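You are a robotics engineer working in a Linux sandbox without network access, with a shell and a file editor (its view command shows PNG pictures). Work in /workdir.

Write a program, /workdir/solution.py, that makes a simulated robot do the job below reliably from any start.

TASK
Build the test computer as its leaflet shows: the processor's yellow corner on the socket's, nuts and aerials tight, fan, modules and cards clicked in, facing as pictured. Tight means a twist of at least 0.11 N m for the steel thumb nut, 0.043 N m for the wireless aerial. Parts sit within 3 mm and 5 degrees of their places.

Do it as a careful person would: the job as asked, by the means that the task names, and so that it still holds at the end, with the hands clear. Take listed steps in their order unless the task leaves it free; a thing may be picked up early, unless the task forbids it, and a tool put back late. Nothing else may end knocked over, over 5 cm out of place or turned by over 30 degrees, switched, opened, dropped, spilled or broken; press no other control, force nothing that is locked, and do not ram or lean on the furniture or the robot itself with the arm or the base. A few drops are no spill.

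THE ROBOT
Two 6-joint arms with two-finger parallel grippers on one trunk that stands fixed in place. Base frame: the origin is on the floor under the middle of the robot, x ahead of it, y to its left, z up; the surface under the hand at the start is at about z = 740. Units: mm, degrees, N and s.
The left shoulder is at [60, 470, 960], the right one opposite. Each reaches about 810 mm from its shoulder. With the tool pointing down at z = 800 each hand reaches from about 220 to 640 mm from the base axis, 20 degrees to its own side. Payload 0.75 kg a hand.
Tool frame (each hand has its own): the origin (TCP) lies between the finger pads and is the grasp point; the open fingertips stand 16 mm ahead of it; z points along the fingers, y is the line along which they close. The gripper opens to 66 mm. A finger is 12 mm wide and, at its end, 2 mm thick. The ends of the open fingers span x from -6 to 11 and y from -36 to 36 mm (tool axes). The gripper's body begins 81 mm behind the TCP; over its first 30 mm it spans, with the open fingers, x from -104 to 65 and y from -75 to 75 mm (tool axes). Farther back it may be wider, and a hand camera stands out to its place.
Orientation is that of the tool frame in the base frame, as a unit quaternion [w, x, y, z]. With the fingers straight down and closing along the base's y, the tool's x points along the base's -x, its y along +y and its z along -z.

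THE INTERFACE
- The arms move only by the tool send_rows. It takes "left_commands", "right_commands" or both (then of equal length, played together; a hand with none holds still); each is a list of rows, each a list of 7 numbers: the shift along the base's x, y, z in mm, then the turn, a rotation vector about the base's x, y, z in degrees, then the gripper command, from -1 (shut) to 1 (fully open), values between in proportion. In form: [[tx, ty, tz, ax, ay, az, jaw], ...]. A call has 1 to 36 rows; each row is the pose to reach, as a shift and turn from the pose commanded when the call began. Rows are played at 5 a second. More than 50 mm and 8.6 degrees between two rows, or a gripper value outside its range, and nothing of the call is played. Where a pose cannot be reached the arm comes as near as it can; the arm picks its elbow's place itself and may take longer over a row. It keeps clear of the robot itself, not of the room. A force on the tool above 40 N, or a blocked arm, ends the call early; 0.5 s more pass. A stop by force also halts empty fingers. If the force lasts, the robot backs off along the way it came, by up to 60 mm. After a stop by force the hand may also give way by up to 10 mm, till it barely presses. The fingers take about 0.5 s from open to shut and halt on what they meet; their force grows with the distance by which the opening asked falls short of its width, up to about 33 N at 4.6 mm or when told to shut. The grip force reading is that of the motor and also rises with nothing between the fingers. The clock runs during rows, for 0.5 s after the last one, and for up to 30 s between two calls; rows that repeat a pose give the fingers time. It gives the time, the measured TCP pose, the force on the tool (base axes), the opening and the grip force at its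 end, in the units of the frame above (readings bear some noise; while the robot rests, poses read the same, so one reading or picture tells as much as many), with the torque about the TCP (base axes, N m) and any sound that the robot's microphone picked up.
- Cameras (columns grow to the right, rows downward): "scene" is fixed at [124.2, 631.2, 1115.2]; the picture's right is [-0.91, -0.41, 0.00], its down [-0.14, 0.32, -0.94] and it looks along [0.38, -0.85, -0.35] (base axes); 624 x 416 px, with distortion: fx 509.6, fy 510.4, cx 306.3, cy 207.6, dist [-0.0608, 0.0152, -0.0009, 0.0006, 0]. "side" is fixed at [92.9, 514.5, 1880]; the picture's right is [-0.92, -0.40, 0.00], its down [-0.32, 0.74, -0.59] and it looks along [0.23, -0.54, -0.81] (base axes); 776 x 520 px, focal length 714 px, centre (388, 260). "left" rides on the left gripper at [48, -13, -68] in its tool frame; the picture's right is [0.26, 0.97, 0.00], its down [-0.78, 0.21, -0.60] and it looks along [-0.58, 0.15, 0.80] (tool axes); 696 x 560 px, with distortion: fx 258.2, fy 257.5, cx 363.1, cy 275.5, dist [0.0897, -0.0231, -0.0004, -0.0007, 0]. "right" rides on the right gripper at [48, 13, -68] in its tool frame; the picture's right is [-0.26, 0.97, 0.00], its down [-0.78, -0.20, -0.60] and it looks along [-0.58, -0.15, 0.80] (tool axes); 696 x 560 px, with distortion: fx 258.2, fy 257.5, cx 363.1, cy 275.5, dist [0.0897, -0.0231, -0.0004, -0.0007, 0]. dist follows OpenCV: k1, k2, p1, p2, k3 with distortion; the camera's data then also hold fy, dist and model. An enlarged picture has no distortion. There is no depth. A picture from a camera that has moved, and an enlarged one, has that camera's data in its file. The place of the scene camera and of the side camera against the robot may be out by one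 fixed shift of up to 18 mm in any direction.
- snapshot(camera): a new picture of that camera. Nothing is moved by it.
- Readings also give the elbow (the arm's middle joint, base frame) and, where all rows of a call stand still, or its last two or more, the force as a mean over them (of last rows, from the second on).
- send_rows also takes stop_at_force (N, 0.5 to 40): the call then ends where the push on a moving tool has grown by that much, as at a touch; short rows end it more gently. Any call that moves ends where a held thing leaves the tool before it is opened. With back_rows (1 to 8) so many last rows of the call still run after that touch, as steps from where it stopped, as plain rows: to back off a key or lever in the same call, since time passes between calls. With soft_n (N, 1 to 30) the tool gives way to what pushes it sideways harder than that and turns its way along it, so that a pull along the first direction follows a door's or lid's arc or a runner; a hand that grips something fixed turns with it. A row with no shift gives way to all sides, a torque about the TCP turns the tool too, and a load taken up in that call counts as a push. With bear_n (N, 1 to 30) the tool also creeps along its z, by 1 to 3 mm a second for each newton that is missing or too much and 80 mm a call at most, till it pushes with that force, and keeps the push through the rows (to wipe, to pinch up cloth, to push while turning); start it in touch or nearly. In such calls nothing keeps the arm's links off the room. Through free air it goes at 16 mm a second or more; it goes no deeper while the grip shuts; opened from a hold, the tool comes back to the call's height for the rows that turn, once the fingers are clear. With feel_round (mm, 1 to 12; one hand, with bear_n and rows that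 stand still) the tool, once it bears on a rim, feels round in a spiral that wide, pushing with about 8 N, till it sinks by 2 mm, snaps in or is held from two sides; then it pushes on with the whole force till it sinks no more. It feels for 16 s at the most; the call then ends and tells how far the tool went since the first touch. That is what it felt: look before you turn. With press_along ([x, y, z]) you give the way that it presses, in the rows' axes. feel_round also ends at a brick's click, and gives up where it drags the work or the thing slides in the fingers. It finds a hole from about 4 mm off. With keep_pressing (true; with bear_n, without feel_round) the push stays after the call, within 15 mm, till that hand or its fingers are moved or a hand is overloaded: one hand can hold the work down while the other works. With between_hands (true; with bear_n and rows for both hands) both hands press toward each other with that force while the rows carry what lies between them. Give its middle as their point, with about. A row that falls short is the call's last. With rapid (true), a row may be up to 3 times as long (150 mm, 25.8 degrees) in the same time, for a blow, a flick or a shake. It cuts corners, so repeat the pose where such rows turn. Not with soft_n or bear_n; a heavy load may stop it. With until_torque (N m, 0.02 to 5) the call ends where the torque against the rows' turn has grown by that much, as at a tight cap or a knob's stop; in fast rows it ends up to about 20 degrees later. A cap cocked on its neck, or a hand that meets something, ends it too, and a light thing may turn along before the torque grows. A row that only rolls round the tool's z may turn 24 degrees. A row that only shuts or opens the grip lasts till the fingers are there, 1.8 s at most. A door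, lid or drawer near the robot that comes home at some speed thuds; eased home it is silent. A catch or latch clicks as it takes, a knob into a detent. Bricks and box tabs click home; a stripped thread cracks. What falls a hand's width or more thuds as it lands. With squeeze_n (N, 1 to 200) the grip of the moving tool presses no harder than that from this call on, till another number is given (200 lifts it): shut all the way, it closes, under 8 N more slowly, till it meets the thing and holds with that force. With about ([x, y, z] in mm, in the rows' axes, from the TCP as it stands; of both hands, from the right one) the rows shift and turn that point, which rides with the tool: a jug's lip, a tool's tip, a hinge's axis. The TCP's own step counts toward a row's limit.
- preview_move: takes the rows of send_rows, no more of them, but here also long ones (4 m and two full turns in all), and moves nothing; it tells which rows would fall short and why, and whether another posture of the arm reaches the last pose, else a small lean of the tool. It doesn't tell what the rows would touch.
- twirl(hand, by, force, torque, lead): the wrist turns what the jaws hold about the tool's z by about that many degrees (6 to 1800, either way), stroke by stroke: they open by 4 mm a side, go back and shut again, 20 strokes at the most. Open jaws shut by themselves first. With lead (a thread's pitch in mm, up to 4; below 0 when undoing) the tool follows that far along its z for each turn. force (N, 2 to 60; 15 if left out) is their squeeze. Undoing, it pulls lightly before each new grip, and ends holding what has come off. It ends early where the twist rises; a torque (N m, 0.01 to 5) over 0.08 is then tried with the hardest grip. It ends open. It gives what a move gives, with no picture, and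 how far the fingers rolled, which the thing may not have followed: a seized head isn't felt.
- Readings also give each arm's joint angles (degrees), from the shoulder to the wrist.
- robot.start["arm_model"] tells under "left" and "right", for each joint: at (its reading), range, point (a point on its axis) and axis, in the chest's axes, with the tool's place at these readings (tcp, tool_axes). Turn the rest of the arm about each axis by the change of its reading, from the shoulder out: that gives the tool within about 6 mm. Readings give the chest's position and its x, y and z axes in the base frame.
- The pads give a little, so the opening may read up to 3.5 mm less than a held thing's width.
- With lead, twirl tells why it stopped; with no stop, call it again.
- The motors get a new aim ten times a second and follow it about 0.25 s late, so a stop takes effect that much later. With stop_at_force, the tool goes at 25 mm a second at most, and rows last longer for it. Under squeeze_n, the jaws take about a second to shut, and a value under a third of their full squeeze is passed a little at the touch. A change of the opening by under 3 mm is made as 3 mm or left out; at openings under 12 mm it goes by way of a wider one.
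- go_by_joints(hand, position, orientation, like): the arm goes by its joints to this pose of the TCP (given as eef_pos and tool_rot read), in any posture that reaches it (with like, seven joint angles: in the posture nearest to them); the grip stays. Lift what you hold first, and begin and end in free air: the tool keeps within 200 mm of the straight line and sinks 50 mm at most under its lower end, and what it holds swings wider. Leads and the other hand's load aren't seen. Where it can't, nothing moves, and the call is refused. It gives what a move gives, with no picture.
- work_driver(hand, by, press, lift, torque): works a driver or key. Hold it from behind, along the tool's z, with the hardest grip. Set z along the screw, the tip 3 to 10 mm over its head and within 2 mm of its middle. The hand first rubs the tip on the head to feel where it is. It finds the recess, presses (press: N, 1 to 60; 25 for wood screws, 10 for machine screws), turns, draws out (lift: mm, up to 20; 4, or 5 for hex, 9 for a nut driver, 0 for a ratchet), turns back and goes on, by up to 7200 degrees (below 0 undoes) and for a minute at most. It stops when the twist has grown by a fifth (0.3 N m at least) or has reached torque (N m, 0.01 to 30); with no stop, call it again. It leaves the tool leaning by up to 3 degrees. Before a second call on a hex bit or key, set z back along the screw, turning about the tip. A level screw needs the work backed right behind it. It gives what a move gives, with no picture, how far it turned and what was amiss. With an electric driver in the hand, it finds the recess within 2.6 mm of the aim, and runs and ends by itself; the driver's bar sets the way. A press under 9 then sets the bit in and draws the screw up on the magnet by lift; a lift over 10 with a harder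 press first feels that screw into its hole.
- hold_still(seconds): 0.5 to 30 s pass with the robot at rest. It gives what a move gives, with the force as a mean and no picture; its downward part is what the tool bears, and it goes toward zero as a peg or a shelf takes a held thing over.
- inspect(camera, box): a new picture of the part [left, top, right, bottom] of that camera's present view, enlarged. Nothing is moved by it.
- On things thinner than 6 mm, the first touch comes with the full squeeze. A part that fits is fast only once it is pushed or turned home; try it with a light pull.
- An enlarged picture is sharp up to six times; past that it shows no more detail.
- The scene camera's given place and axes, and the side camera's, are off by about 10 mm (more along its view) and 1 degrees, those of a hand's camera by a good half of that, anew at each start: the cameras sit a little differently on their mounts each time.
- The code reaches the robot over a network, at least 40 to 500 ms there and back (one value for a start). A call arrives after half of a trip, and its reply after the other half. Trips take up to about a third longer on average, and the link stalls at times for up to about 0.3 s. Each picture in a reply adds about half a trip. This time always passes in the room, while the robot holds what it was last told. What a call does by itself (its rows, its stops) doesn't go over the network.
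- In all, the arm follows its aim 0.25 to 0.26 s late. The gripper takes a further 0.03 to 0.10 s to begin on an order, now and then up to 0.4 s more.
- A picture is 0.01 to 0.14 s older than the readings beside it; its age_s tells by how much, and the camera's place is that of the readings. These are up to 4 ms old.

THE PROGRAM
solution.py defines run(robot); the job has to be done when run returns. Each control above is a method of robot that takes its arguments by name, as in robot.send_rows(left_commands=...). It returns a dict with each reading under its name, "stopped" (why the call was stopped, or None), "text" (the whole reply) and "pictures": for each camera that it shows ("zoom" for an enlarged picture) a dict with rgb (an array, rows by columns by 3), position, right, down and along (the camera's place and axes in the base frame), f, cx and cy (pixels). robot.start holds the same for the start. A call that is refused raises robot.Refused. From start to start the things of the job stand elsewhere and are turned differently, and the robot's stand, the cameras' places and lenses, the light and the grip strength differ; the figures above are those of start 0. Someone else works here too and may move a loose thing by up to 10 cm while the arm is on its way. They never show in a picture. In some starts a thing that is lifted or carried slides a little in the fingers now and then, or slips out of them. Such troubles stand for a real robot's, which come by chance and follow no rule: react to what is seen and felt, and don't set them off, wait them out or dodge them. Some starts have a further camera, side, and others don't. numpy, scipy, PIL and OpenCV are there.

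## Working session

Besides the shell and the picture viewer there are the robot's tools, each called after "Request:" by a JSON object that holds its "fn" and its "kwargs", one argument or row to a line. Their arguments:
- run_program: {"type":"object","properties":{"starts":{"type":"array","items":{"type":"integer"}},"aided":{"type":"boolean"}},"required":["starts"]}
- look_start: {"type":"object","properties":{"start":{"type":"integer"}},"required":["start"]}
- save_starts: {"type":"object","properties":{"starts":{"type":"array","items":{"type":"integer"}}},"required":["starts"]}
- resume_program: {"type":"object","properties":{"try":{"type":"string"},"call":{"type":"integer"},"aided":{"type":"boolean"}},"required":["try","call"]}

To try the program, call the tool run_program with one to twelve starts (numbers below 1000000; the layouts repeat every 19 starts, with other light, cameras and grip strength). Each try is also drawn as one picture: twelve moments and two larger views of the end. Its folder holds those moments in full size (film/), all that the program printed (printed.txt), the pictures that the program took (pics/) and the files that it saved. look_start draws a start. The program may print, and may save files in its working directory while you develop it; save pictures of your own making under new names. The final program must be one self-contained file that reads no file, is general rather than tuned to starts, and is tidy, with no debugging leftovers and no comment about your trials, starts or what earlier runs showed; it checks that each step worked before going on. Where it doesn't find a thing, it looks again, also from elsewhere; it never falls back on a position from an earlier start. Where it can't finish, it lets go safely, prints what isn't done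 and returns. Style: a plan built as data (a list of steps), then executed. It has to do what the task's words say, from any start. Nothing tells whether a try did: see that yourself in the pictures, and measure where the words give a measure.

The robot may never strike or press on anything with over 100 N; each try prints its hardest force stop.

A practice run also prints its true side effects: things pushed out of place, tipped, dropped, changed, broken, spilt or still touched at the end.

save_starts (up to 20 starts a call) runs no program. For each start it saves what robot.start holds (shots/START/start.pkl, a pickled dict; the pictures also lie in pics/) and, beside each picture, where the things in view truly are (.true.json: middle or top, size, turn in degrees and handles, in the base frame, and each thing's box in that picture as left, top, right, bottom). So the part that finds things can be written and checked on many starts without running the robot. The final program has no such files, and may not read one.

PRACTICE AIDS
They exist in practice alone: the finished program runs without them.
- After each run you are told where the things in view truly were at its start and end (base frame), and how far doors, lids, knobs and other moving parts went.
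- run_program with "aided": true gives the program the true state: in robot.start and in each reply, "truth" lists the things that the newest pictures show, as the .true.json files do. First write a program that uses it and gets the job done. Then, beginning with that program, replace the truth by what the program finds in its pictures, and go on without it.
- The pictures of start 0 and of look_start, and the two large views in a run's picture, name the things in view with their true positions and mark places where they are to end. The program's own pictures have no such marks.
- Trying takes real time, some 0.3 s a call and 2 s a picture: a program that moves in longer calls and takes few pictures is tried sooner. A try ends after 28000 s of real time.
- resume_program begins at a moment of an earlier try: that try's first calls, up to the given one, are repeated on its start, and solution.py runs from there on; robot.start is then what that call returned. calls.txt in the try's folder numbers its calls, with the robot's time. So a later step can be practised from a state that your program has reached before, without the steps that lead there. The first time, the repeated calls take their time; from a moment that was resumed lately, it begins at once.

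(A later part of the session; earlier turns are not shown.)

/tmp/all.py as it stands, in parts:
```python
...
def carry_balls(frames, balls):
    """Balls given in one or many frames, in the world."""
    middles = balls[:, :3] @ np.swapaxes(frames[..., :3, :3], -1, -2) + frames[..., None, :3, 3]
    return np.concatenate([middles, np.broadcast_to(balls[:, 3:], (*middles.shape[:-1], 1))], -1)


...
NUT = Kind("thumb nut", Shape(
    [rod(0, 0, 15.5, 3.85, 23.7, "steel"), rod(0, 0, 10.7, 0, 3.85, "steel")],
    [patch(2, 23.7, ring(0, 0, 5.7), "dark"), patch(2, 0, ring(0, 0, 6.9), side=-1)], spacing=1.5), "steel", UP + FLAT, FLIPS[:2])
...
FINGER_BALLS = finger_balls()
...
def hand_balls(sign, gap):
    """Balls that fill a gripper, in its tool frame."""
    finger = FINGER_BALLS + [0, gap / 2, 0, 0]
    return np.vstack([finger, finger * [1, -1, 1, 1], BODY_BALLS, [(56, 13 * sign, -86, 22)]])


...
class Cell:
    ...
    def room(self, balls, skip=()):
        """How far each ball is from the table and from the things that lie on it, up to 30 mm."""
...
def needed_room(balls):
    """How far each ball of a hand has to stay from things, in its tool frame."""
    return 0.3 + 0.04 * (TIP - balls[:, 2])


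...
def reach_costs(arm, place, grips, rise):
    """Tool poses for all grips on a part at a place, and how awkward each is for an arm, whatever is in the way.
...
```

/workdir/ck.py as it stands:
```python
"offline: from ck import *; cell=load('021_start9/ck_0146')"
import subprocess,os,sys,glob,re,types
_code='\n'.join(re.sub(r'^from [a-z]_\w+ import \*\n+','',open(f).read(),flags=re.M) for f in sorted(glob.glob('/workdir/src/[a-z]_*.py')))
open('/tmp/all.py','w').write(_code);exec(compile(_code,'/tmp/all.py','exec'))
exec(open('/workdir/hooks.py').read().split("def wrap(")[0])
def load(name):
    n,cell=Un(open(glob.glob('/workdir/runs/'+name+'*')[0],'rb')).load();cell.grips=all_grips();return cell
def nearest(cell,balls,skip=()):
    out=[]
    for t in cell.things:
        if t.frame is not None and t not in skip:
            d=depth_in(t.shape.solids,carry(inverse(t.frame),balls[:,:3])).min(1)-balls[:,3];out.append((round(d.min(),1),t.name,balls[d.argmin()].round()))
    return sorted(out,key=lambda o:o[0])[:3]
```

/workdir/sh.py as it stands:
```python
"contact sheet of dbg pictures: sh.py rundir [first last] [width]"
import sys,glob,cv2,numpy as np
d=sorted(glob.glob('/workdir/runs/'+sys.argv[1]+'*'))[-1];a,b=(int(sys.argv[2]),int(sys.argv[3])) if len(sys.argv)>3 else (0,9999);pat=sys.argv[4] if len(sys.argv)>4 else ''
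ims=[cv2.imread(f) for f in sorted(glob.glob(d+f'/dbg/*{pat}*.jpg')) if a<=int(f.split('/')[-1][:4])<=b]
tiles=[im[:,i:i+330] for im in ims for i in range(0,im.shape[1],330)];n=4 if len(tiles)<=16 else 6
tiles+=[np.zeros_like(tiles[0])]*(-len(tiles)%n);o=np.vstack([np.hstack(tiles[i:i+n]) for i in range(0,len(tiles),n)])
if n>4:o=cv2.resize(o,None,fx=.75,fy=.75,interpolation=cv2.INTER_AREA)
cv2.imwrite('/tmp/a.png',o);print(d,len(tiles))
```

View /tmp/a.png

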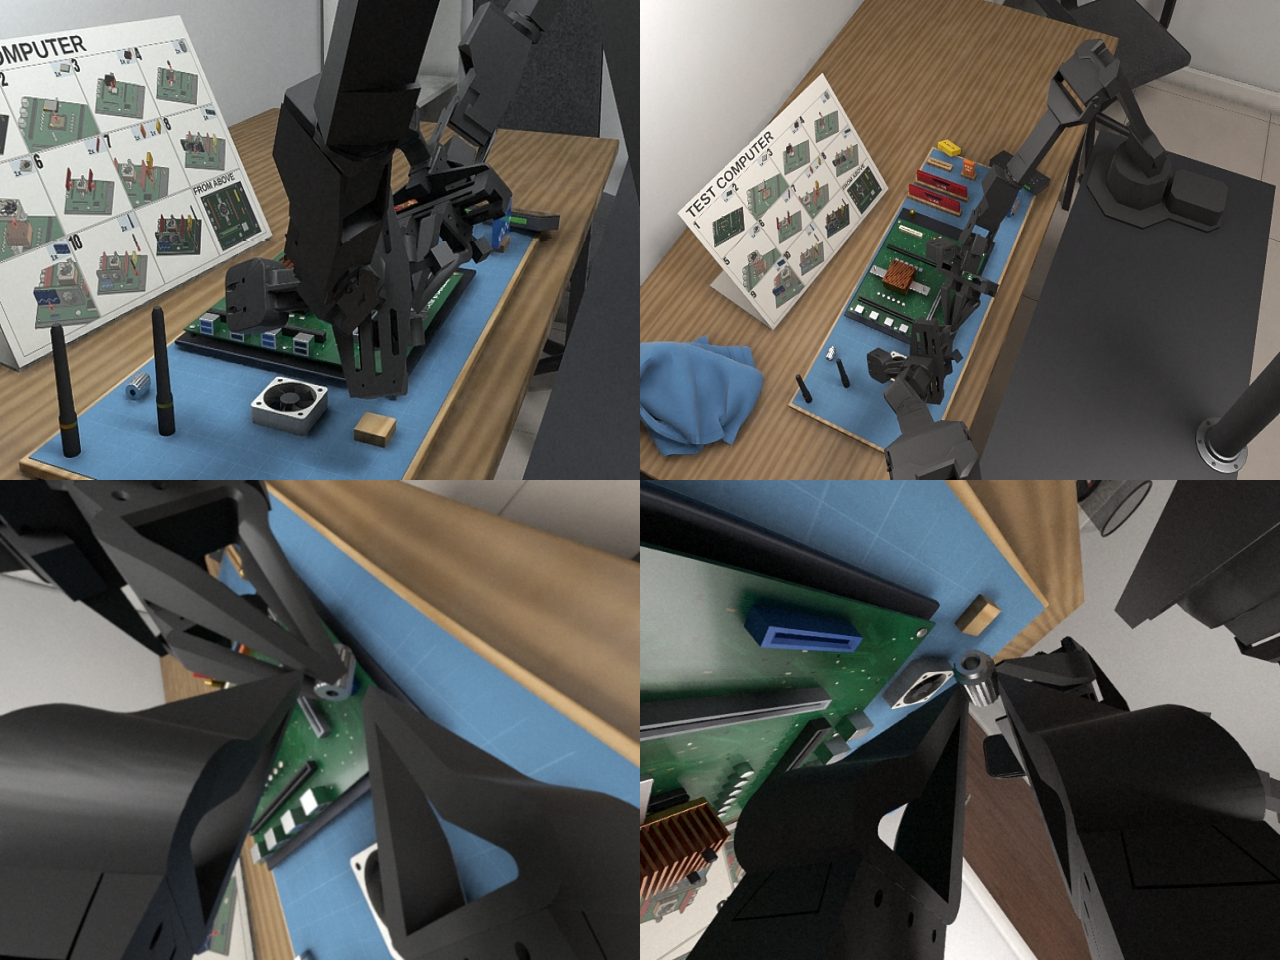

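```bash
cd /workdir && ./py sh.py 033_start9 344 353; cat src/e_board.py | cut -c1-160 | grep -v '^    "' | head -60; cat src/b_shape.py | sed -n 1,156p
```

```text
/workdir/runs/033_start9 8
from d_fit import *


# ---------------------------------------------------------------- the bench
# The world's frame lies on the table under the middle of the mainboard; the ports are on its +y side.

TABLE, FRONT = 740.0, -206.0
MAT, PCB, SLOT_TOP = 12.0, 29.6, 37.6

# The small bright components on the circuit board, which serve as landmarks.
SPECKS = np.insert(np.reshape([
    -101.64, 25.17, -98.48, 115.53, -94.19, -82.96, -91.88, -24.22, -87.18, 9.39, -91.22, 14.86, -86.90, 79.13,
    -83.72, 126.30, -73.98, -91.84, -75.67, -31.06, -68.14, -28.62, -71.37, 6.35, -68.37, 33.45, -80.78, 41.53,
    -75.36, 56.29, -73.65, 77.71, -68.08, 77.83, -80.99, 94.33, -76.67, 99.41, -73.62, 105.32, -74.21, 111.12,
    -52.72, -89.55, -52.69, -84.84, -59.97, -13.40, -64.58, 101.26, -67.14, 118.95, -55.72, 120.30, -65.06, 126.94,
    -41.39, -96.46, -42.30, -90.64, -46.25, -46.23, -42.89, -41.02, -37.49, -21.76, -37.83, -13.56, -38.76, -6.00,
    -38.76, 39.66, -38.81, 43.87, -42.68, 75.19, -43.61, 105.02, -23.75, -95.27, -35.98, -85.65, -24.43, -82.57,
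    -23.86, -77.52, -34.50, -71.98, -36.36, -35.04, -25.76, -2.94, -33.58, 33.49, -30.61, 57.77, -27.40, 95.48,
    -32.61, 112.31, -33.44, 128.15, -11.45, -73.36, -11.95, -57.48, -21.97, -53.63, -8.65, -49.16, -16.44, -42.90,
    -14.93, -6.15, -9.01, -5.86, -9.09, 0.34, -12.91, 2.76, -13.00, 9.19, -7.87, 10.49, -9.07, 24.51, -20.83, 25.99,
    -8.55, 47.42, -15.66, 49.86, -11.71, 54.84, -10.93, 63.28, -20.42, 82.61, -6.53, -75.87, -0.39, -72.18,
    3.32, -16.20, -2.50, 37.51, 6.43, 63.70, -1.84, 93.08, -1.97, 119.81, 13.72, -92.16, 19.07, -90.73, 14.82, -66.61,
    10.15, -61.85, 17.40, -47.86, 16.66, 2.22, 34.64, -93.51, 28.35, -93.02, 29.55, -88.26, 31.12, -78.98,
    35.33, -67.66, 28.57, -19.84, 35.05, 68.84, 42.20, -97.31, 38.46, -92.55, 40.55, -65.39, 46.65, -56.07,
    41.22, 70.74, 59.88, -55.89, 62.66, -41.38, 58.62, -20.40, 64.83, 68.81, 59.96, 73.15, 73.78, -64.73,
    76.36, -54.76, 77.90, -14.09, 79.98, -1.46, 71.40, 25.21, 73.42, 32.18, 81.12, 50.46, 69.18, 56.20, 76.87, 91.63,
    89.77, -64.56, 88.28, -57.92, 94.31, -50.74, 89.21, -42.54, 83.04, -8.17, 96.37, -7.26, 89.68, -2.78,
    94.39, 22.68, 86.50, 57.95, 96.59, 63.84, 99.88, -52.84, 104.42, -19.80, 97.47, 51.27, 105.30, 52.90,
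    102.39, 83.23, 97.46, 88.19, 101.84, 92.72], (-1, 2)), 2, PCB, axis=1)

SLOTS = {"right memory": (36, -31, 132.8, 8.2), "left memory": (36, 104.95, 132.8, 8.2),
         "orange": (-4.1, -83.95, 28.7, 10.2), "yellow": (66.7, -83.95, 54.8, 10.2),
         "graphics": (-57.9, 49.2, 8.2, 92), "sound": (-98.9, 75, 10.2, 28.5)}
SOCKET = (36, 37)
STUDS = [(-24, 37), (96, 37)]
POSTS = [(-84.7, -127), (84.7, -127)]
STUD_TOP, POST_SEAT, POST_TOP = 55.4, 42.4, 50.2

MAINBOARD = Shape(
    [box(0, 0, 240, 290, MAT, 18), box(0, 15.2, 225.5, 244.2, PCB - 1.6, PCB), box(*SOCKET, 47.9, 47.9, PCB, 33.6),
     box(-69.1, -53.3, 34, 35, PCB, 38.6), box(36, 79.7, 66, 5.5, PCB, 36.3), box(36, -6.2, 68, 7.8, PCB, 35.2)]
    + [box(*slot, PCB, SLOT_TOP) for slot in SLOTS.values()]
    + [box(x, 129.7, 16, 14, PCB, 43.3) for x in (-19.6, 14.3, 50.4, 85.3)]
    + [solid for stud in STUDS for solid in (rod(*stud, 8.9, PCB, 38.9), rod(*stud, 5, 38.9, STUD_TOP))]
    + [solid for post in POSTS for solid in (rod(*post, 12.5, 18, POST_SEAT), rod(*post, 5.9, POST_SEAT, POST_TOP))], spacing=5)

# The tray under the mainboard, with the holders for the cards and the processor's pedestal.
HOLDERS = [(55, -185, 137.5, 12), (55, -230, 137.5, 12), (10, -295, 34, 12), (85, -295, 59, 12), (-65, -252, 12, 97),
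           (-125, -252, 12, 34)]
TRAY = Shape([box(-15, 0, 300, 690, -MAT, MAT), box(-120, 200, 28, 28, MAT, 22)]
             + [box(*holder, MAT, 21) for holder in HOLDERS], spacing=12)
DECK = Shape([box(-30, 0, 420, 1280, 770, 835)] + [rod(60, y, diameter, 835, top) for y in (-470, 470)
                                                   for diameter, top in ((210, 860), (140, 1000))], spacing=60)
FLOOR = Shape([box(FRONT - 200, 0, 400, 1600, -1, 0)], spacing=25)
from a_geom import *


# ---------------------------------------------------------------- shapes

def box(x, y, size_x, size_y, low, high, colour=None):
    return np.array([x, y, (low + high) / 2, size_x / 2, size_y / 2, (high - low) / 2, 0]), colour


def rod(x, y, diameter, low, high, colour=None, foot=None):
    """An upright rod; with foot, it is so much thicker at its lower end."""
    return np.array([x, y, (low + high) / 2, diameter / 2, diameter / 2, (high - low) / 2, (foot or diameter) / 2]), colour


def patch(axis, level, corners, colour=None, side=1):
    """A flat mark on the face across an axis; the corners give the two other coordinates."""
    return np.insert(np.array(corners, float), axis, level, axis=1), side * np.eye(3)[axis], colour


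def oblong(u, v, size_u, size_v):
    return [(u + a * size_u / 2, v + b * size_v / 2) for a, b in ((-1, -1), (1, -1), (1, 1), (-1, 1))]


def ring(u, v, diameter):
    angles = np.linspace(0, 2 * np.pi, int(np.clip(2.5 * diameter, 14, 48)), endpoint=False)
    return np.c_[u + diameter / 2 * np.cos(angles), v + diameter / 2 * np.sin(angles)]


def pick_some(count, total):
    return np.random.default_rng(0).permutation(total)[:count]


def depth_in(solids, points):
    """Signed distance of each point to each solid (negative inside)."""
    local = np.abs(points[:, None] - solids[:, :3])
    beyond = local - solids[:, 3:6]
    rods = solids[:, 6] > 0
    if rods.any():
        beyond[:, rods, 0] = np.hypot(local[:, rods, 0], local[:, rods, 1]) - solids[rods, 3]
        beyond[:, rods, 1] = -1e3
    return norm(np.maximum(beyond, 0), axis=2) + np.minimum(beyond.max(2), 0)


def hides(solids, eye, points, margin=-0.25):
    """Which points the solids, grown by a margin, hide from the eye."""
    ray = eye - points
    ray = np.where(np.abs(ray) < 1e-6, 1e-6, ray)[:, None].astype(np.float32)
    start = (points[:, None] - solids[:, :3]).astype(np.float32)
    half = np.maximum(solids[:, 3:6] + margin, 0.01).astype(np.float32)
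    middle, width = -start / ray, half / np.abs(ray)
    enter, leave = middle - width, middle + width
    rods = solids[:, 6] > 0
    if rods.any():
        flat, across = start[:, rods, :2], ray[..., :2]
        length = (across ** 2).sum(2)
        nearest = -(flat * across).sum(2) / length
        chord = half[rods, 0] ** 2 - ((flat + nearest[..., None] * across) ** 2).sum(2)
        chord = np.sign(chord) * np.sqrt(np.abs(chord) / length)
        enter[:, rods, 0], leave[:, rods, 0] = nearest - chord, nearest + chord
    return (np.maximum(enter.max(2), 0) < np.minimum(leave.min(2), 1)).any(1)


class Shape:
    """Boxes and upright rods with flat marks on them, sampled along their edges and over their faces."""

    def __init__(self, solids, marks=(), spacing=2.5, rounding=0.0):
        self.solids = np.array([solid for solid, _ in solids])
        self.spacing, self.rounding = spacing, rounding
        self.low = (self.solids[:, :3] - self.solids[:, 3:6]).min(0)
        self.high = (self.solids[:, :3] + self.solids[:, 3:6]).max(0)
        self.middle, self.radius = (self.low + self.high) / 2, norm(self.high - self.low) / 2
        self.corners = np.array(list(itertools.product(*zip(self.low, self.high))))
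        edges, faces, self.flanks = [], [], []
        for solid, colour in solids:
            (self._add_rod if solid[6] else self._add_box)(solid, colour, edges, faces)
        self.points = np.vstack([face[0] for face in faces])
        self.normals = np.vstack([np.broadcast_to(face[1], face[0].shape) for face in faces])
        self.colours = np.concatenate([[face[2] or ""] * len(face[0]) for face in faces]).astype("U8")
        for corners, normal, colour in marks:
            self._add_mark(corners, normal, colour, edges)
        outside = depth_in(self.solids, self.points + 0.3 * self.normals).min(1) > 0
        self.points, self.normals, self.colours = self.points[outside], self.normals[outside], self.colours[outside]
        self.edges = np.vstack(edges)
        self.skin = np.vstack([self.points, self.edges[:, 0]])
        cells = np.unique((self.skin // 7).astype(int), axis=0, return_index=True)[1]
        self.balls = np.c_[self.skin[cells], np.full(len(cells), 4.5)]
        body = self.edges[depth_in(self.solids[[colour != "gold" for _, colour in solids]], self.edges[:, 0]).min(1) < 1, 0]
        self.feet = np.insert(body[pick_some(60, len(body))], 3, 0, axis=1)

    def _line(self, start, end, one, other):
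        """Rows of point, direction and the normals of the two faces that meet there."""
        count = max(1, int(round(norm(end - start) / self.spacing)))
        points = start + np.outer((np.arange(count) + 0.5) / count, end - start)
        return np.stack(np.broadcast_arrays(points, unit(end - start), one, other), 1)

    def _spread(self, half):
        count = max(1, int(round(half / self.spacing)))
        return ((np.arange(count) + 0.5) / count * 2 - 1) * half

    def _add_box(self, solid, colour, edges, faces):
        middle, half = solid[:3], solid[3:6]
        for axis in range(3):
            along, one, other = np.roll(np.eye(3), -axis, 0)
            for a, b in itertools.product((-1, 1), repeat=2):
                corner = middle + (a * one + b * other) * half
                edges.append(self._line(corner - along * half, corner + along * half, a * one, b * other))
            grid = np.array([u * one + v * other for u in self._spread(half @ one) for v in self._spread(half @ other)])
            faces += [(middle + side * along * half + grid, side * along, colour) for side in (-1, 1)]

    def _add_rod(self, solid, colour, edges, faces):
        middle, up = solid[:3], np.array([0, 0, 1.0])
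        out = np.insert(unit(ring(0, 0, 2 * solid[3])), 2, 0, axis=1)
        for side, radius in ((-1, solid[6]), (1, solid[3])):
            end = middle + side * up * solid[5]
            edges.append(np.stack(np.broadcast_arrays(end + out * radius, np.cross(up, out), out, side * up), 1))
            faces.append((end + out[::3] * radius * 0.7, side * up, colour))
        levels = self._spread(solid[5])
        radii = np.interp(levels, (-solid[5], solid[5]), solid[[6, 3]])
        faces += [(middle + level * up + out[::2] * radius, out[::2], colour) for level, radius in zip(levels, radii)]
        self.flanks.append((np.stack(np.broadcast_arrays(middle + levels[:, None] * up, up, up, up), 1), radii))

    def _add_mark(self, corners, normal, colour, edges):
        edges += [self._line(a, b, normal, normal) for a, b in zip(corners, np.roll(corners, -1, 0))]
        inward = np.cross(normal, np.roll(corners, -1, 0) - corners)
        inward *= np.sign((corners.mean(0) - corners[0]) @ inward[0])
        on_face = np.abs((self.points - corners[0]) @ normal) < 0.8
        within = (((self.points[:, None] - corners) * unit(inward)).sum(2) > -1).all(1)
        keep = ~(on_face & within)
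        inner = corners.mean(0) + np.concatenate([(corners - corners.mean(0))[::1 + len(corners) // 8] * share
                                                  for share in (0.3, 0.6)])
        self.points = np.vstack([self.points[keep], inner])
        self.normals = np.vstack([self.normals[keep], np.broadcast_to(normal, inner.shape)])
        self.colours = np.concatenate([self.colours[keep], [colour or ""] * len(inner)])

    def outline(self, eye):
        """Points and directions of the edges that an eye sees, and which of them lie on the silhouette."""
        edges = [self.edges]
        for line, radii in self.flanks:
            toward = (eye - line[0, 0]) * [1, 1, 0]
            share = radii[0] / max(norm(toward), radii[0] + 1e-3)
            for side in (-1, 1):
                out = unit(toward) * share + side * np.cross([0, 0, 1], unit(toward)) * np.sqrt(1 - share ** 2)
                edges.append(np.stack(np.broadcast_arrays(line[:, 0] + np.outer(radii, out), line[:, 1],
                                                          unit(toward), -unit(toward)), 1))
        points, along, one, other = np.vstack(edges).transpose(1, 0, 2)
        ray = unit(eye - points)
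        facing = np.stack([(one * ray).sum(1), (other * ray).sum(1)])
        rim = facing.min(0) < 0.02
        seen = facing.max(0) > 0.03
        seen[seen] = ~hides(self.solids, eye, points[seen])
        if self.rounding:
            out = unit(np.cross(along, ray))
            out *= np.sign((out * (one + other)).sum(1, keepdims=True))
            corner = np.abs((one * other).sum(1, keepdims=True)) < 0.5
            points = points + corner * self.rounding * (np.where(rim[:, None], out, unit(one + other)) - one - other)
        return points[seen], along[seen], rim[seen]
```

View /tmp/a.png

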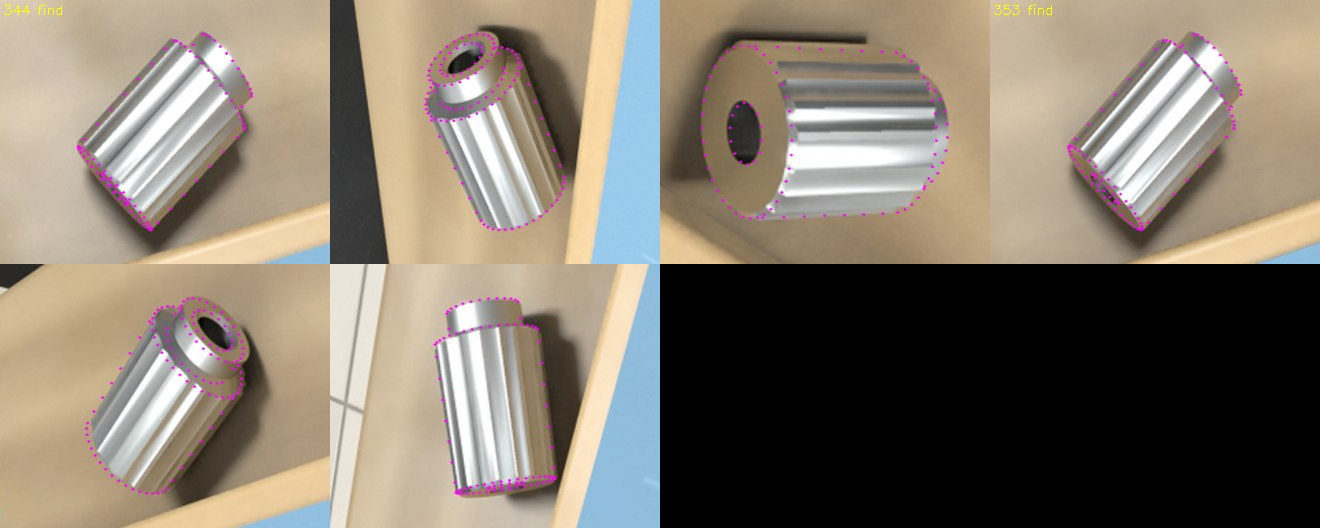

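```bash
cd /workdir && cat tplan.py | cut -c1-220; cat truths.py; cat > t.py <<'E'
from ck import *
cell=load('033_start9/ck_0334')
part=[t for t in cell.things if t.kind is NUT and not t.fitted][0]
g=cell.grips[NUT];arm=cell.arms[0]
reach,tools=reach_costs(arm,part.frame,g,20)
ok=np.isfinite(reach);print(ok.sum());T=tools[ok]
balls=np.vstack([hand_balls(arm.sign,21.5),hand_balls(arm.sign,15.5)[:2*len(FINGER_BALLS)]])
sl=cell.room(carry_balls(T,balls),[part])-needed_room(balls)
o=np.argsort(-sl.min(1))[:14]
for i in o: print(sl[i].min().round(1),'z',T[i][:3,2],'y',T[i][:3,1],T[i][:3,3],balls[sl[i].argmin()],nearest(cell,carry_balls(T[i],balls),[part])[:2])
E
./py t.py
```

```text
from offline import *
from o_plan import *
import offline
for k in set(KINDS): print(k.name,k.stands,end='; ')
print()
for s in map(int,sys.argv[1:]):
    c=fake(s);c.things+=[Thing('deck',DECK,c.arms[0].base),Thing('leaflet',Shape([box(47,0,100,426,-10,300)],spacing=30),pose((290,10,0))@pose((-96.4,0,5.2),ry(30)))]
    parts=[Thing(KINDS[i].name,KINDS[i].shape,X,KINDS[i]) for i,q,X in pickle.load(open(f'data/coarse{s}.pkl','rb'))];c.things+=parts
    for k,X in GOALS:
        p=[p for p in parts if p.kind is k and not p.fitted][0];t0=time.time();T=Transfer(c,p,X,True);T.links=None
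        try: a,g,act,tg=T.solve();msg=f'{a.side} {act}'
        except Setback as e: msg=str(e)
        print(s,f'{k.name:14s}',f'{time.time()-t0:4.1f}s',msg,f'{(T.start+T.end).min():.1f}' if not T.links else f'{T.links[0]:.1f} '+' '.join('LR'[l[0]]+':'+l[2] for l in T.links[1]))
        p.frame=X if k is not NUT else shifted(X,[0,0,-11]);p.fitted=True
import json,glob,sys
def things(s):
    out=[]
    for f in glob.glob(f'/workdir/shots/{s}/pics/*.true.json'):
        for t in json.load(open(f))['things']:
            t=dict(t); t.pop('box',None)
            if t not in out: out.append(t)
    return out
if __name__=='__main__':
    import collections
    by=collections.defaultdict(list)
    for s in range(19):
        for t in things(s): by[t['name']].append((s,t))
    for n,l in by.items():
        print('==',n,set(tuple(t['size']) for s,t in l), set(k for s,t in l for k in t))
        print('; '.join(f"{s}:{int(t['centre'][0])},{int(t['centre'][1])},{int(t['centre'][2])} y{int(t['yaw'])} t{t['tilt']}" for s,t in l))
3428
-0.1 z [-0.04 -0.17 -0.99] y [-0.88 -0.47  0.11] [-183.71  267.28   20.09] [  7.44 -15.08   4.04   3.29] [(np.float64(0.5), 'tray', array([-168.,  266.,   12.,    3.])), (np.float64(6.6), 'deck', array([-234.,  273.,  124.,   27.]))]
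-0.1 z [-0.04 -0.17 -0.99] y [-0.88 -0.47  0.11] [-183.71  267.28   20.09] [  7.44 -15.08   4.04   3.29] [(np.float64(0.5), 'tray', array([-168.,  266.,   12.,    3.])), (np.float64(6.6), 'deck', array([-234.,  273.,  124.,   27.]))]
-0.8 z [-0.04 -0.17 -0.99] y [ 0.88  0.47 -0.11] [-180.35  261.21   20.98] [-1.82 14.04  7.75  2.59] [(np.float64(-0.1), 'tray', array([-167.,  265.,   12.,    3.])), (np.float64(11.2), 'deck', array([-228.,  263.,  125.,   27.]))]
-0.8 z [-0.04 -0.17 -0.99] y [ 0.88  0.47 -0.11] [-180.35  261.21   20.98] [-1.82 14.04  7.75  2.59] [(np.float64(-0.1), 'tray', array([-167.,  265.,   12.,    3.])), (np.float64(11.2), 'deck', array([-228.,  263.,  125.,   27.]))]
-1.0 z [-0.12 -0.01 -0.99] y [-0.88 -0.47  0.11] [-182.58  265.35   20.78] [  7.44 -15.08   4.04   3.29] [(np.float64(-0.2), 'tray', array([-166.,  266.,   15.,    3.])), (np.float64(15.8), 'deck', array([-224.,  256.,  128.,   27.]))]
-1.0 z [-0.12 -0.01 -0.99] y [-0.88 -0.47  0.11] [-182.58  265.35   20.78] [  7.44 -15.08   4.04   3.29] [(np.float64(-0.2), 'tray', array([-166.,  266.,   15.,    3.])), (np.float64(15.8), 'deck', array([-224.,  256.,  128.,   27.]))]
-1.4 z [-0.12 -0.01 -0.99] y [ 0.88  0.47 -0.11] [-179.32  259.16   20.46] [-2.45 15.08  4.04  3.29] [(np.float64(-0.6), 'tray', array([-165.,  264.,   15.,    3.])), (np.float64(19.2), 'deck', array([-219.,  245.,  127.,   27.]))]
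-1.4 z [-0.12 -0.01 -0.99] y [ 0.88  0.47 -0.11] [-179.32  259.16   20.46] [-2.45 15.08  4.04  3.29] [(np.float64(-0.6), 'tray', array([-165.,  264.,   15.,    3.])), (np.float64(19.2), 'deck', array([-219.,  245.,  127.,   27.]))]
-1.8 z [-0.14  0.54 -0.83] y [0.88 0.46 0.15] [-179.13  252.63   16.68] [-2.45 15.08  4.04  3.29] [(np.float64(-1.0), 'tray', array([-165.,  260.,   14.,    3.])), (np.float64(5.5), 'mainboard', array([-115.,  126.,   64.,   29.]))]
-1.8 z [-0.14  0.54 -0.83] y [0.88 0.46 0.15] [-179.13  252.63   16.68] [-2.45 15.08  4.04  3.29] [(np.float64(-1.0), 'tray', array([-165.,  260.,   14.,    3.])), (np.float64(5.5), 'mainboard', array([-115.,  126.,   64.,   29.]))]
-1.8 z [-0.04 -0.17 -0.99] y [-0.88 -0.47  0.11] [-183.82  266.79   17.13] [  7.44 -15.08   4.04   3.29] [(np.float64(-1.1), 'tray', array([-167.,  267.,   12.,    3.])), (np.float64(4.1), 'deck', array([-234.,  273.,  121.,   27.]))]
-1.8 z [-0.04 -0.17 -0.99] y [-0.88 -0.47  0.11] [-183.82  266.79   17.13] [  7.44 -15.08   4.04   3.29] [(np.float64(-1.1), 'tray', array([-167.,  267.,   12.,    3.])), (np.float64(4.1), 'deck', array([-234.,  273.,  121.,   27.]))]
-2.0 z [-0.04 -0.17 -0.99] y [-0.88 -0.47  0.11] [-181.85  263.75   19.9 ] [  7.43 -14.04   7.75   2.59] [(np.float64(-1.3), 'tray', array([-166.,  263.,   12.,    3.])), (np.float64(7.5), 'deck', array([-232.,  270.,  123.,   27.]))]
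-2.0 z [-0.04 -0.17 -0.99] y [-0.88 -0.47  0.11] [-181.85  263.75   19.9 ] [  7.43 -14.04   7.75   2.59] [(np.float64(-1.3), 'tray', array([-166.,  263.,   12.,    3.])), (np.float64(7.5), 'deck', array([-232.,  270.,  123.,   27.]))]
```

```bash
cd /workdir && ls shots/0/pics shots/1/pics | head -30; ./py -c "
import cv2,numpy as np,glob
ims=[]
for s in range(19):
    f=glob.glob(f'shots/{s}/pics/*side.png') or glob.glob(f'shots/{s}/pics/*scene.png')
    im=cv2.resize(cv2.imread(f[0]),(400,270),interpolation=cv2.INTER_AREA);cv2.putText(im,str(s),(5,20),0,.7,(0,255,255),2);ims.append(im)
ims.append(ims[0]*0)
cv2.imwrite('/tmp/a.png',np.vstack([np.hstack(ims[i:i+4]) for i in range(0,20,4)]))"
```

```text
shots/0/pics:
000_left.json
000_left.png
000_left.true.json
000_right.json
000_right.png
000_right.true.json
000_scene.json
000_scene.png
000_scene.true.json
000_side.json
000_side.png
000_side.true.json

shots/1/pics:
000_left.json
000_left.png
000_left.true.json
000_right.json
000_right.png
000_right.true.json
000_scene.json
000_scene.png
000_scene.true.json
000_side.json
000_side.png
000_side.true.json
```

View /tmp/a.png

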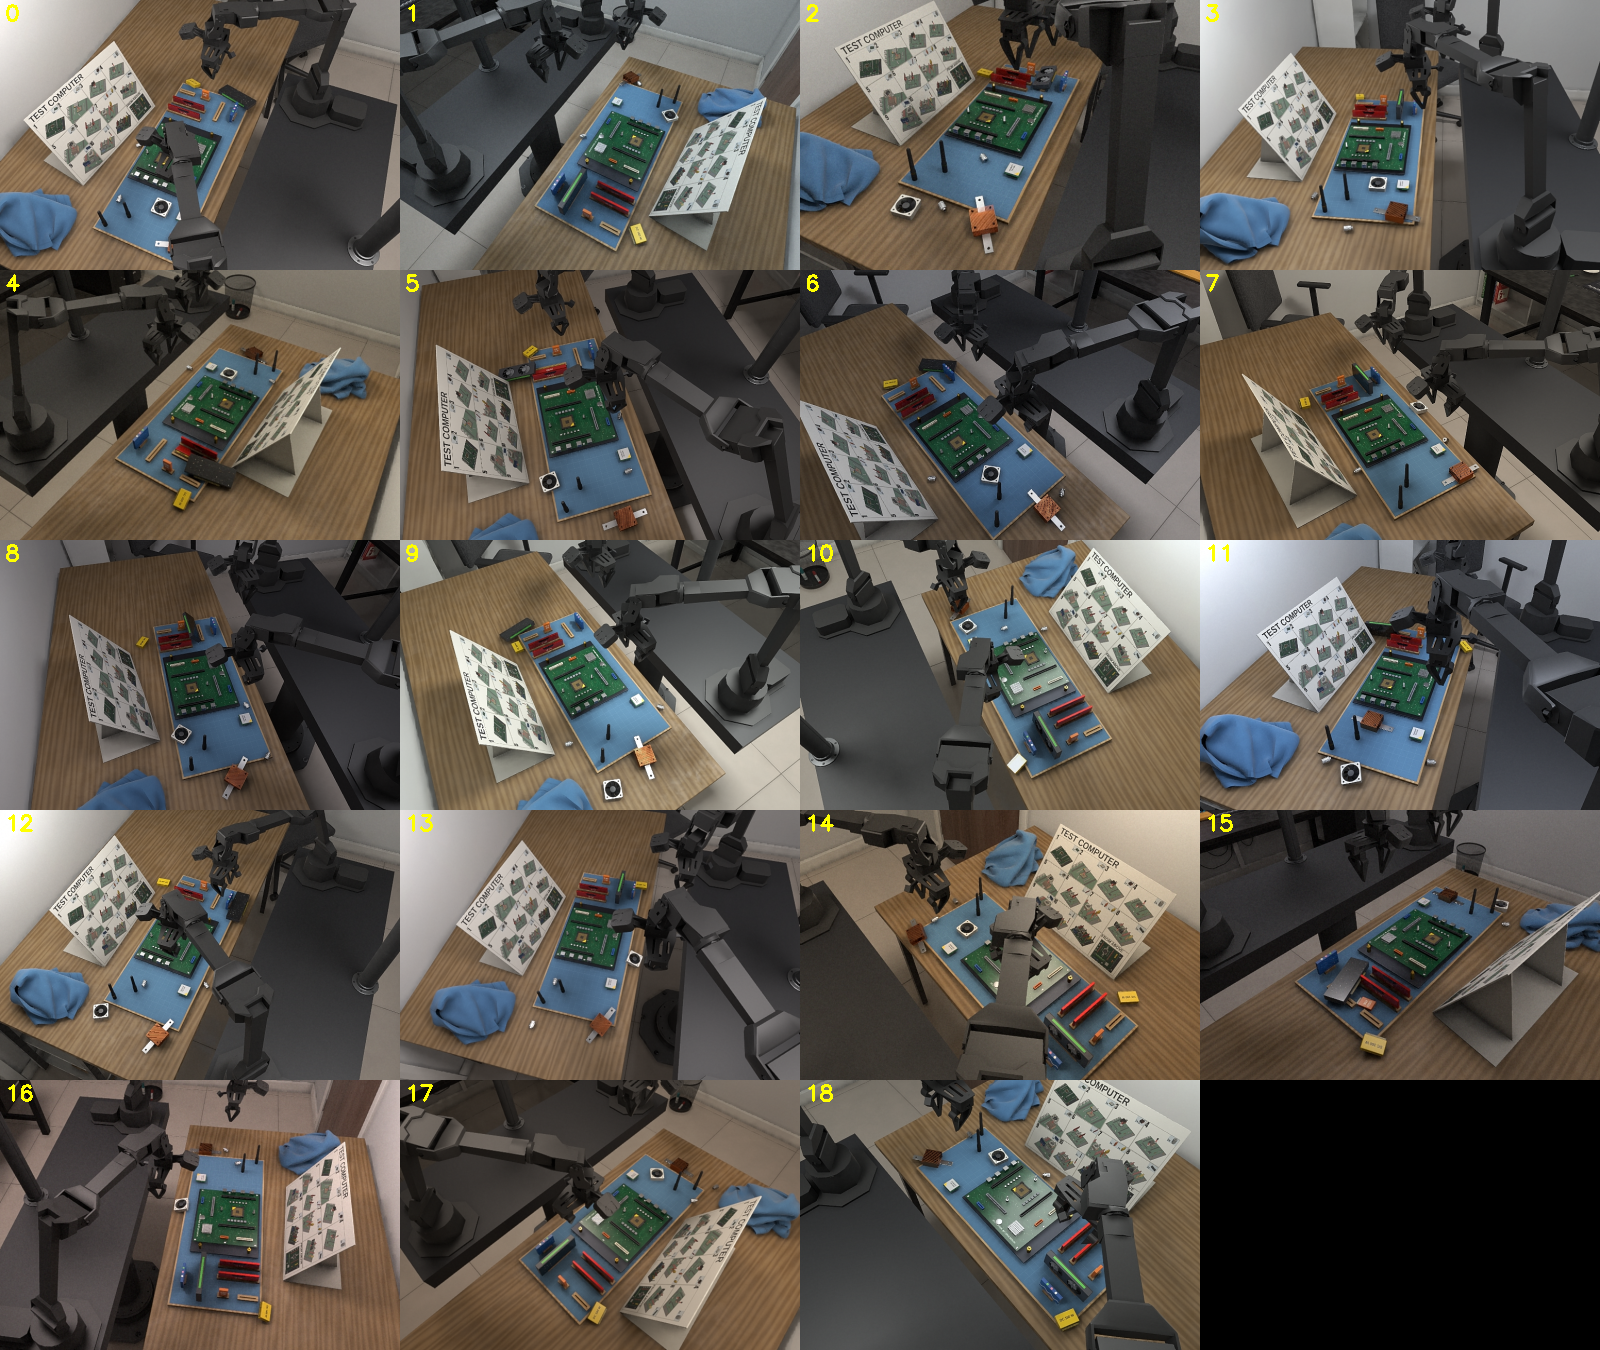

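```bash
cd /workdir && awk -F'[][]' '$2>=880 && $2<=962' runs/033_start0/log.txt | cut -c1-200; ./py sh.py 033_start0 880 970; cat src/c_view.py
```

```text
[880]   seat memory stick 0.74 [-0.28 -0.83 -0.16 -1.23  0.    0.09]
[880] STEP 7 orange module clicked in sim 1655s
[886]   find orange module 0.40 [   9.9  -294.71   37.67] tilt 0.2 moved 0.7 1
[886]   plan orange module right set in 0.0s 0.0
[894]   land 4 calls [-0.03 -0.1  -0.02  0.1  -0.06 -0.36]
[896]   shut right gap 7.9 force 33.3
[896]   take orange module right tilt 1 open 29 sup 0.70 refit [ 0.16  0.02  0.2  -0.21 -0.87 -0.8 ] gap 7.9/9.0 miss [-0.13 -0.1   0.18  0.1  -0.06 -0.36]
[899]   measure orange module sup 0.56 gap 7.8 change [-0.89  0.2   1.7   0.52  2.39  1.61] doubt [0.7]
[899]   plan orange module right set in 0.0s 0.0
[899]   set_in right tilt 2.5
[905]   measure orange module sup 0.64 gap 7.8 change [ 0.46  0.17 -0.56 -0.19 -1.2  -1.02] doubt [0.15, 0.7]
[916]   land 11 calls [ 0.27  0.77  1.76  0.16 -0.09  0.  ]
[917]     press 3 0N [0.82 0.97 9.66] F [-1.56 -1.14  7.02]
[918]     press 3 2N [1.16 0.97 8.77] F [-1.63 -1.29  9.35]
[919]     press 3 0N [1.16 0.9  8.67] F [-4.28 -3.16  9.31]
[920]     press 3 2N [1.16 0.9  8.67] F [-1.04 -0.9  10.53]
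[921]     press 18 2N [0.69 0.79 9.56] F [1.2 1.  3.1]
[922]     press 18 2N [0.6  0.83 9.66] F [6.3 3.8 1.1]
[923]     press 18 2N [-0.28  0.97  9.65] F [4.4 3.8 0.7]
[928]   measure orange module sup 0.60 gap 7.8 change [ 0.62 -0.05  7.8  -0.48 -0.49  1.65] doubt [0.15, 0.7]
[932]   land 4 calls [-0.46 -0.36  0.5   0.01  0.06  0.03]
[933]     press 3 0N [-0.61 -1.24  4.52] F [-0.85 -0.75  1.91]
[934]     press 4 4N [-0.22 -0.92  2.93] F [ 0.01 -0.63 11.73]
[935]     press 4 8N [-0.12 -0.92  2.93] F [-0.52 -0.87 14.91]
[936]     press 4 12N [-0.03 -0.84  2.83] F [ 0.66  0.45 19.98]
[937]     press 4 16N [ 0.16 -0.83  2.83] F [-1.1  -0.42 22.92]
[938]     press 4 20N [ 0.26 -0.82  2.83] F [ 1.54  0.51 27.04]
[939]     press 4 24N [ 0.54 -0.93  2.44] F [ 3.29  2.11 31.38]
[940]     press 4 28N [ 1.22 -1.    2.15] F [ 2.62  1.5  34.66]
[941]     press 4 31N [ 1.22 -1.09  2.15] F [-0.27 -0.83 36.17]
[942]     press 4 34N [ 0.63 -0.36  0.45] F [ 2.66  1.43 36.65]
[943]     press 4 20N [0.44 0.33 0.64] F [-3.4 -1.9  2.8]
[951]   find orange module 0.32 [  19.42 -121.71   25.49] tilt 90.2 moved 53.2 121
[958]   find orange module 0.31 [  19.16 -121.6    25.82] tilt 91.1 moved 0.4 1
/workdir/runs/033_start0 24
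from b_shape import *


# ---------------------------------------------------------------- pictures and fitting

def sample(image, pixels):
    pixels = np.asarray(pixels, np.float32)
    flat = pixels.reshape(-1, 2)
    padded = np.resize(flat, (len(flat) // 256 + 1, 256, 2))
    values = cv2.remap(image, padded, None, cv2.INTER_LINEAR, borderMode=cv2.BORDER_REPLICATE)
    return values.reshape(-1, *image.shape[2:])[:len(flat)].reshape(*pixels.shape[:-1], *image.shape[2:])


def stroke_scores(strokes, pixels, tangents):
    """What View.strokes holds at some pixels, for edges that run along the tangents."""
    way = np.round(np.arctan2(tangents[..., 1], tangents[..., 0]) * 8 / np.pi).astype(int) % 8
    columns, rows = np.moveaxis(np.clip(pixels + 0.5, 0, np.array(strokes.shape[:0:-1]) - 1).astype(int), -1, 0)
    return strokes[way, rows, columns]


class View:
    """A picture with its lens, the pose of its camera and the pixels that the fingers leave free."""

    def __init__(self, picture, camera):
        self.camera = camera
        self.rgb = picture["rgb"]
        self.focal = np.array([picture["f"], picture.get("fy", picture["f"])], float)
        self.centre = np.array([picture["cx"], picture["cy"]], float)
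        self.lens = np.array(picture.get("dist", np.zeros(5)), float)
        self.size = np.array(self.rgb.shape[1::-1])
        self.free = np.ones(self.rgb.shape[:2], np.float32)
        self.smooth = cv2.GaussianBlur(self.rgb.astype(np.float32), (0, 0), 0.7)
        self.mat, self.materials, self.close, self.doubt = None, None, None, 0.05

    def pixels(self, local):
        """Pixels of points that are given in the camera's frame."""
        depth = np.maximum(local[..., 2], 1e-3)
        x, y = local[..., 0] / depth, local[..., 1] / depth
        if self.lens.any():
            k1, k2, p1, p2, k3 = self.lens
            r = np.minimum(x * x + y * y, 3.2)
            grow = 1 + r * (k1 + r * (k2 + r * k3))
            x, y = (x * grow + 2 * p1 * x * y + p2 * (r + 2 * x * x), y * grow + p1 * (r + 2 * y * y) + 2 * p2 * x * y)
        return np.clip(np.stack([x, y], -1) * self.focal + self.centre, -1e4, 1e4)

    def project(self, points):
        return self.pixels(carry(inverse(self.camera), points))

    def rays(self, pixels):
        """Directions, in the world, in which pixels look."""
        flat = (np.asarray(pixels, float).reshape(-1, 2) - self.centre) / self.focal
        guess = flat.copy()
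        for _ in range(12 if self.lens.any() else 0):
            guess += 0.9 * (flat - (self.pixels(np.c_[guess, np.ones(len(guess))]) - self.centre) / self.focal)
        return unit(np.c_[guess, np.ones(len(guess))]) @ self.camera[:3, :3].T

    def on_level(self, pixels, level):
        rays = self.rays(pixels)
        return self.camera[:3, 3] + rays * ((level - self.camera[2, 3]) / np.minimum(rays[:, 2], -1e-3))[:, None]

    def shows(self, pixels, border=3):
        inside = ((pixels >= border) & (pixels < self.size - 1 - border)).all(-1)
        return inside & (sample(self.free, pixels) > 0.9) if inside.any() else inside

    def sharpest(self, point):
        """The enlarged picture that goes with this one, if it shows a point; else this one."""
        if self.close is None:
            return self
        return self.close if (np.abs(self.close.project(point) / self.close.size - 0.5) < 0.4).all() else self

    def strokes(self, reach):
        """For each of eight directions, how much of an edge runs that way within reach of each pixel."""
        shade = np.log(self.smooth + 12)
        right, down = cv2.Sobel(shade, -1, 1, 0, scale=1 / 8), cv2.Sobel(shade, -1, 0, 1, scale=1 / 8)
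        rr, rd, dd = (right * right).mean(2), (right * down).mean(2), (down * down).mean(2)
        maps = []
        for angle in np.arange(8) * np.pi / 8:
            along = np.abs(rr * np.cos(angle) ** 2 + rd * np.sin(2 * angle) + dd * np.sin(angle) ** 2)
            rise = np.maximum(np.sqrt(np.abs(rr + dd - along)) - 1.5 * np.sqrt(along) - 0.005, 0).astype(np.float32)
            wide = cv2.dilate(rise / (rise + 0.03) * self.free, np.ones((2 * reach + 1, 2 * reach + 1)))
            maps.append(cv2.GaussianBlur(wide, (0, 0), 0.7 * reach))
        return np.stack(maps)

    def slopes(self, frame, points):
        """Pixels of a frame's points, and how they move as the frame is nudged."""
        to_camera = inverse(self.camera)
        lever = points @ frame[:3, :3].T
        local = carry(to_camera, lever + frame[:3, 3])
        pixels = self.pixels(local)
        by_shift = np.stack([self.pixels(local + 0.01 * axis) - pixels for axis in to_camera[:3, :3].T], -1) / 0.01
        return pixels, np.concatenate([by_shift, np.radians(np.cross(lever[:, None], by_shift))], -1)


class Edges:
    """The steps in brightness or colour that lie across a shape's edges in one view."""

    def __init__(self, view, shape, frame, reach, others=()):
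        eye = view.camera[:3, 3]
        points, along, rim = shape.outline(carry(inverse(frame), eye))
        world = carry(frame, points)
        pixels = view.project(world)
        tangent = view.project(world + 0.1 * along @ frame[:3, :3].T) - pixels
        scale = view.focal[0] / norm(world - eye, axis=1)
        keep = view.shows(pixels) & (norm(tangent, axis=1) > 0.025 * scale)
        for solids, place in others:
            if keep.any():
                back = inverse(place)
                keep[keep] = ~hides(solids, carry(back, eye), carry(back, world[keep]))
        self.view, self.points, self.rim, self.pixels = view, points[keep], rim[keep], pixels[keep]
        self.count = keep.sum()
        if not self.count:
            return
        self.scale = np.median(scale[keep])
        tangent = unit(tangent[keep])
        self.normals = tangent[:, ::-1] * [1, -1]
        self.weights = self._uncrowded(tangent)
        span = np.ceil(np.clip(reach * self.scale, 2, 60)) + 2
        steps = np.arange(-span, span + 0.1, 0.5)
        line = self.pixels[:, None] + steps[:, None] * self.normals[:, None]
        wide = np.clip(0.3 * shape.spacing * self.scale, 0.7, 2.5)
        profile = sum(sample(view.smooth, line + side * wide * tangent[:, None]) for side in (-1, 0, 1)) / 3
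        rise = np.sqrt(((profile[:, 3:] - profile[:, :-3]) ** 2).mean(2))
        before, here, after = rise[:, :-2], rise[:, 1:-1], rise[:, 2:]
        peak = (here > before) & (here >= after) & view.shows(line[:, 2:-3], 1)
        self.places = steps[2:-3] + 0.25 + 0.25 * (before - after) / np.minimum(before + after - 2 * here, -1e-6)
        contrast = np.maximum(here - 1.2, 0) / (2.5 + 0.03 * profile[:, 2:-3].mean(2))
        self.strength = peak * contrast / (1 + contrast)

    def _uncrowded(self, tangent):
        """Less weight for edges that run too close beside each other to be told apart."""
        weights = np.ones(self.count)
        one, other = cKDTree(self.pixels).query_pairs(6, output_type="ndarray").T
        across = np.abs(((self.pixels[one] - self.pixels[other]) * self.normals[one]).sum(1))
        close = (across > 0.6) & (across < 3) & (np.abs((tangent[one] * tangent[other]).sum(1)) > 0.97)
        weights[one[close]] = weights[other[close]] = 0.25
        return weights

    def match(self, frame, spread):
        """For each edge point: the way to its likeliest step, that step's worth, and the point's slopes."""
        pixels, slopes = self.view.slopes(frame, self.points)
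        way = self.places - ((pixels - self.pixels) * self.normals).sum(1, keepdims=True)
        worth = self.strength * np.exp(-0.5 * (way / max(spread * self.scale, 0.9)) ** 2)
        best = np.arange(self.count), worth.argmax(1)
        return way[best], worth[best], (slopes * self.normals[..., None]).sum(1)
```

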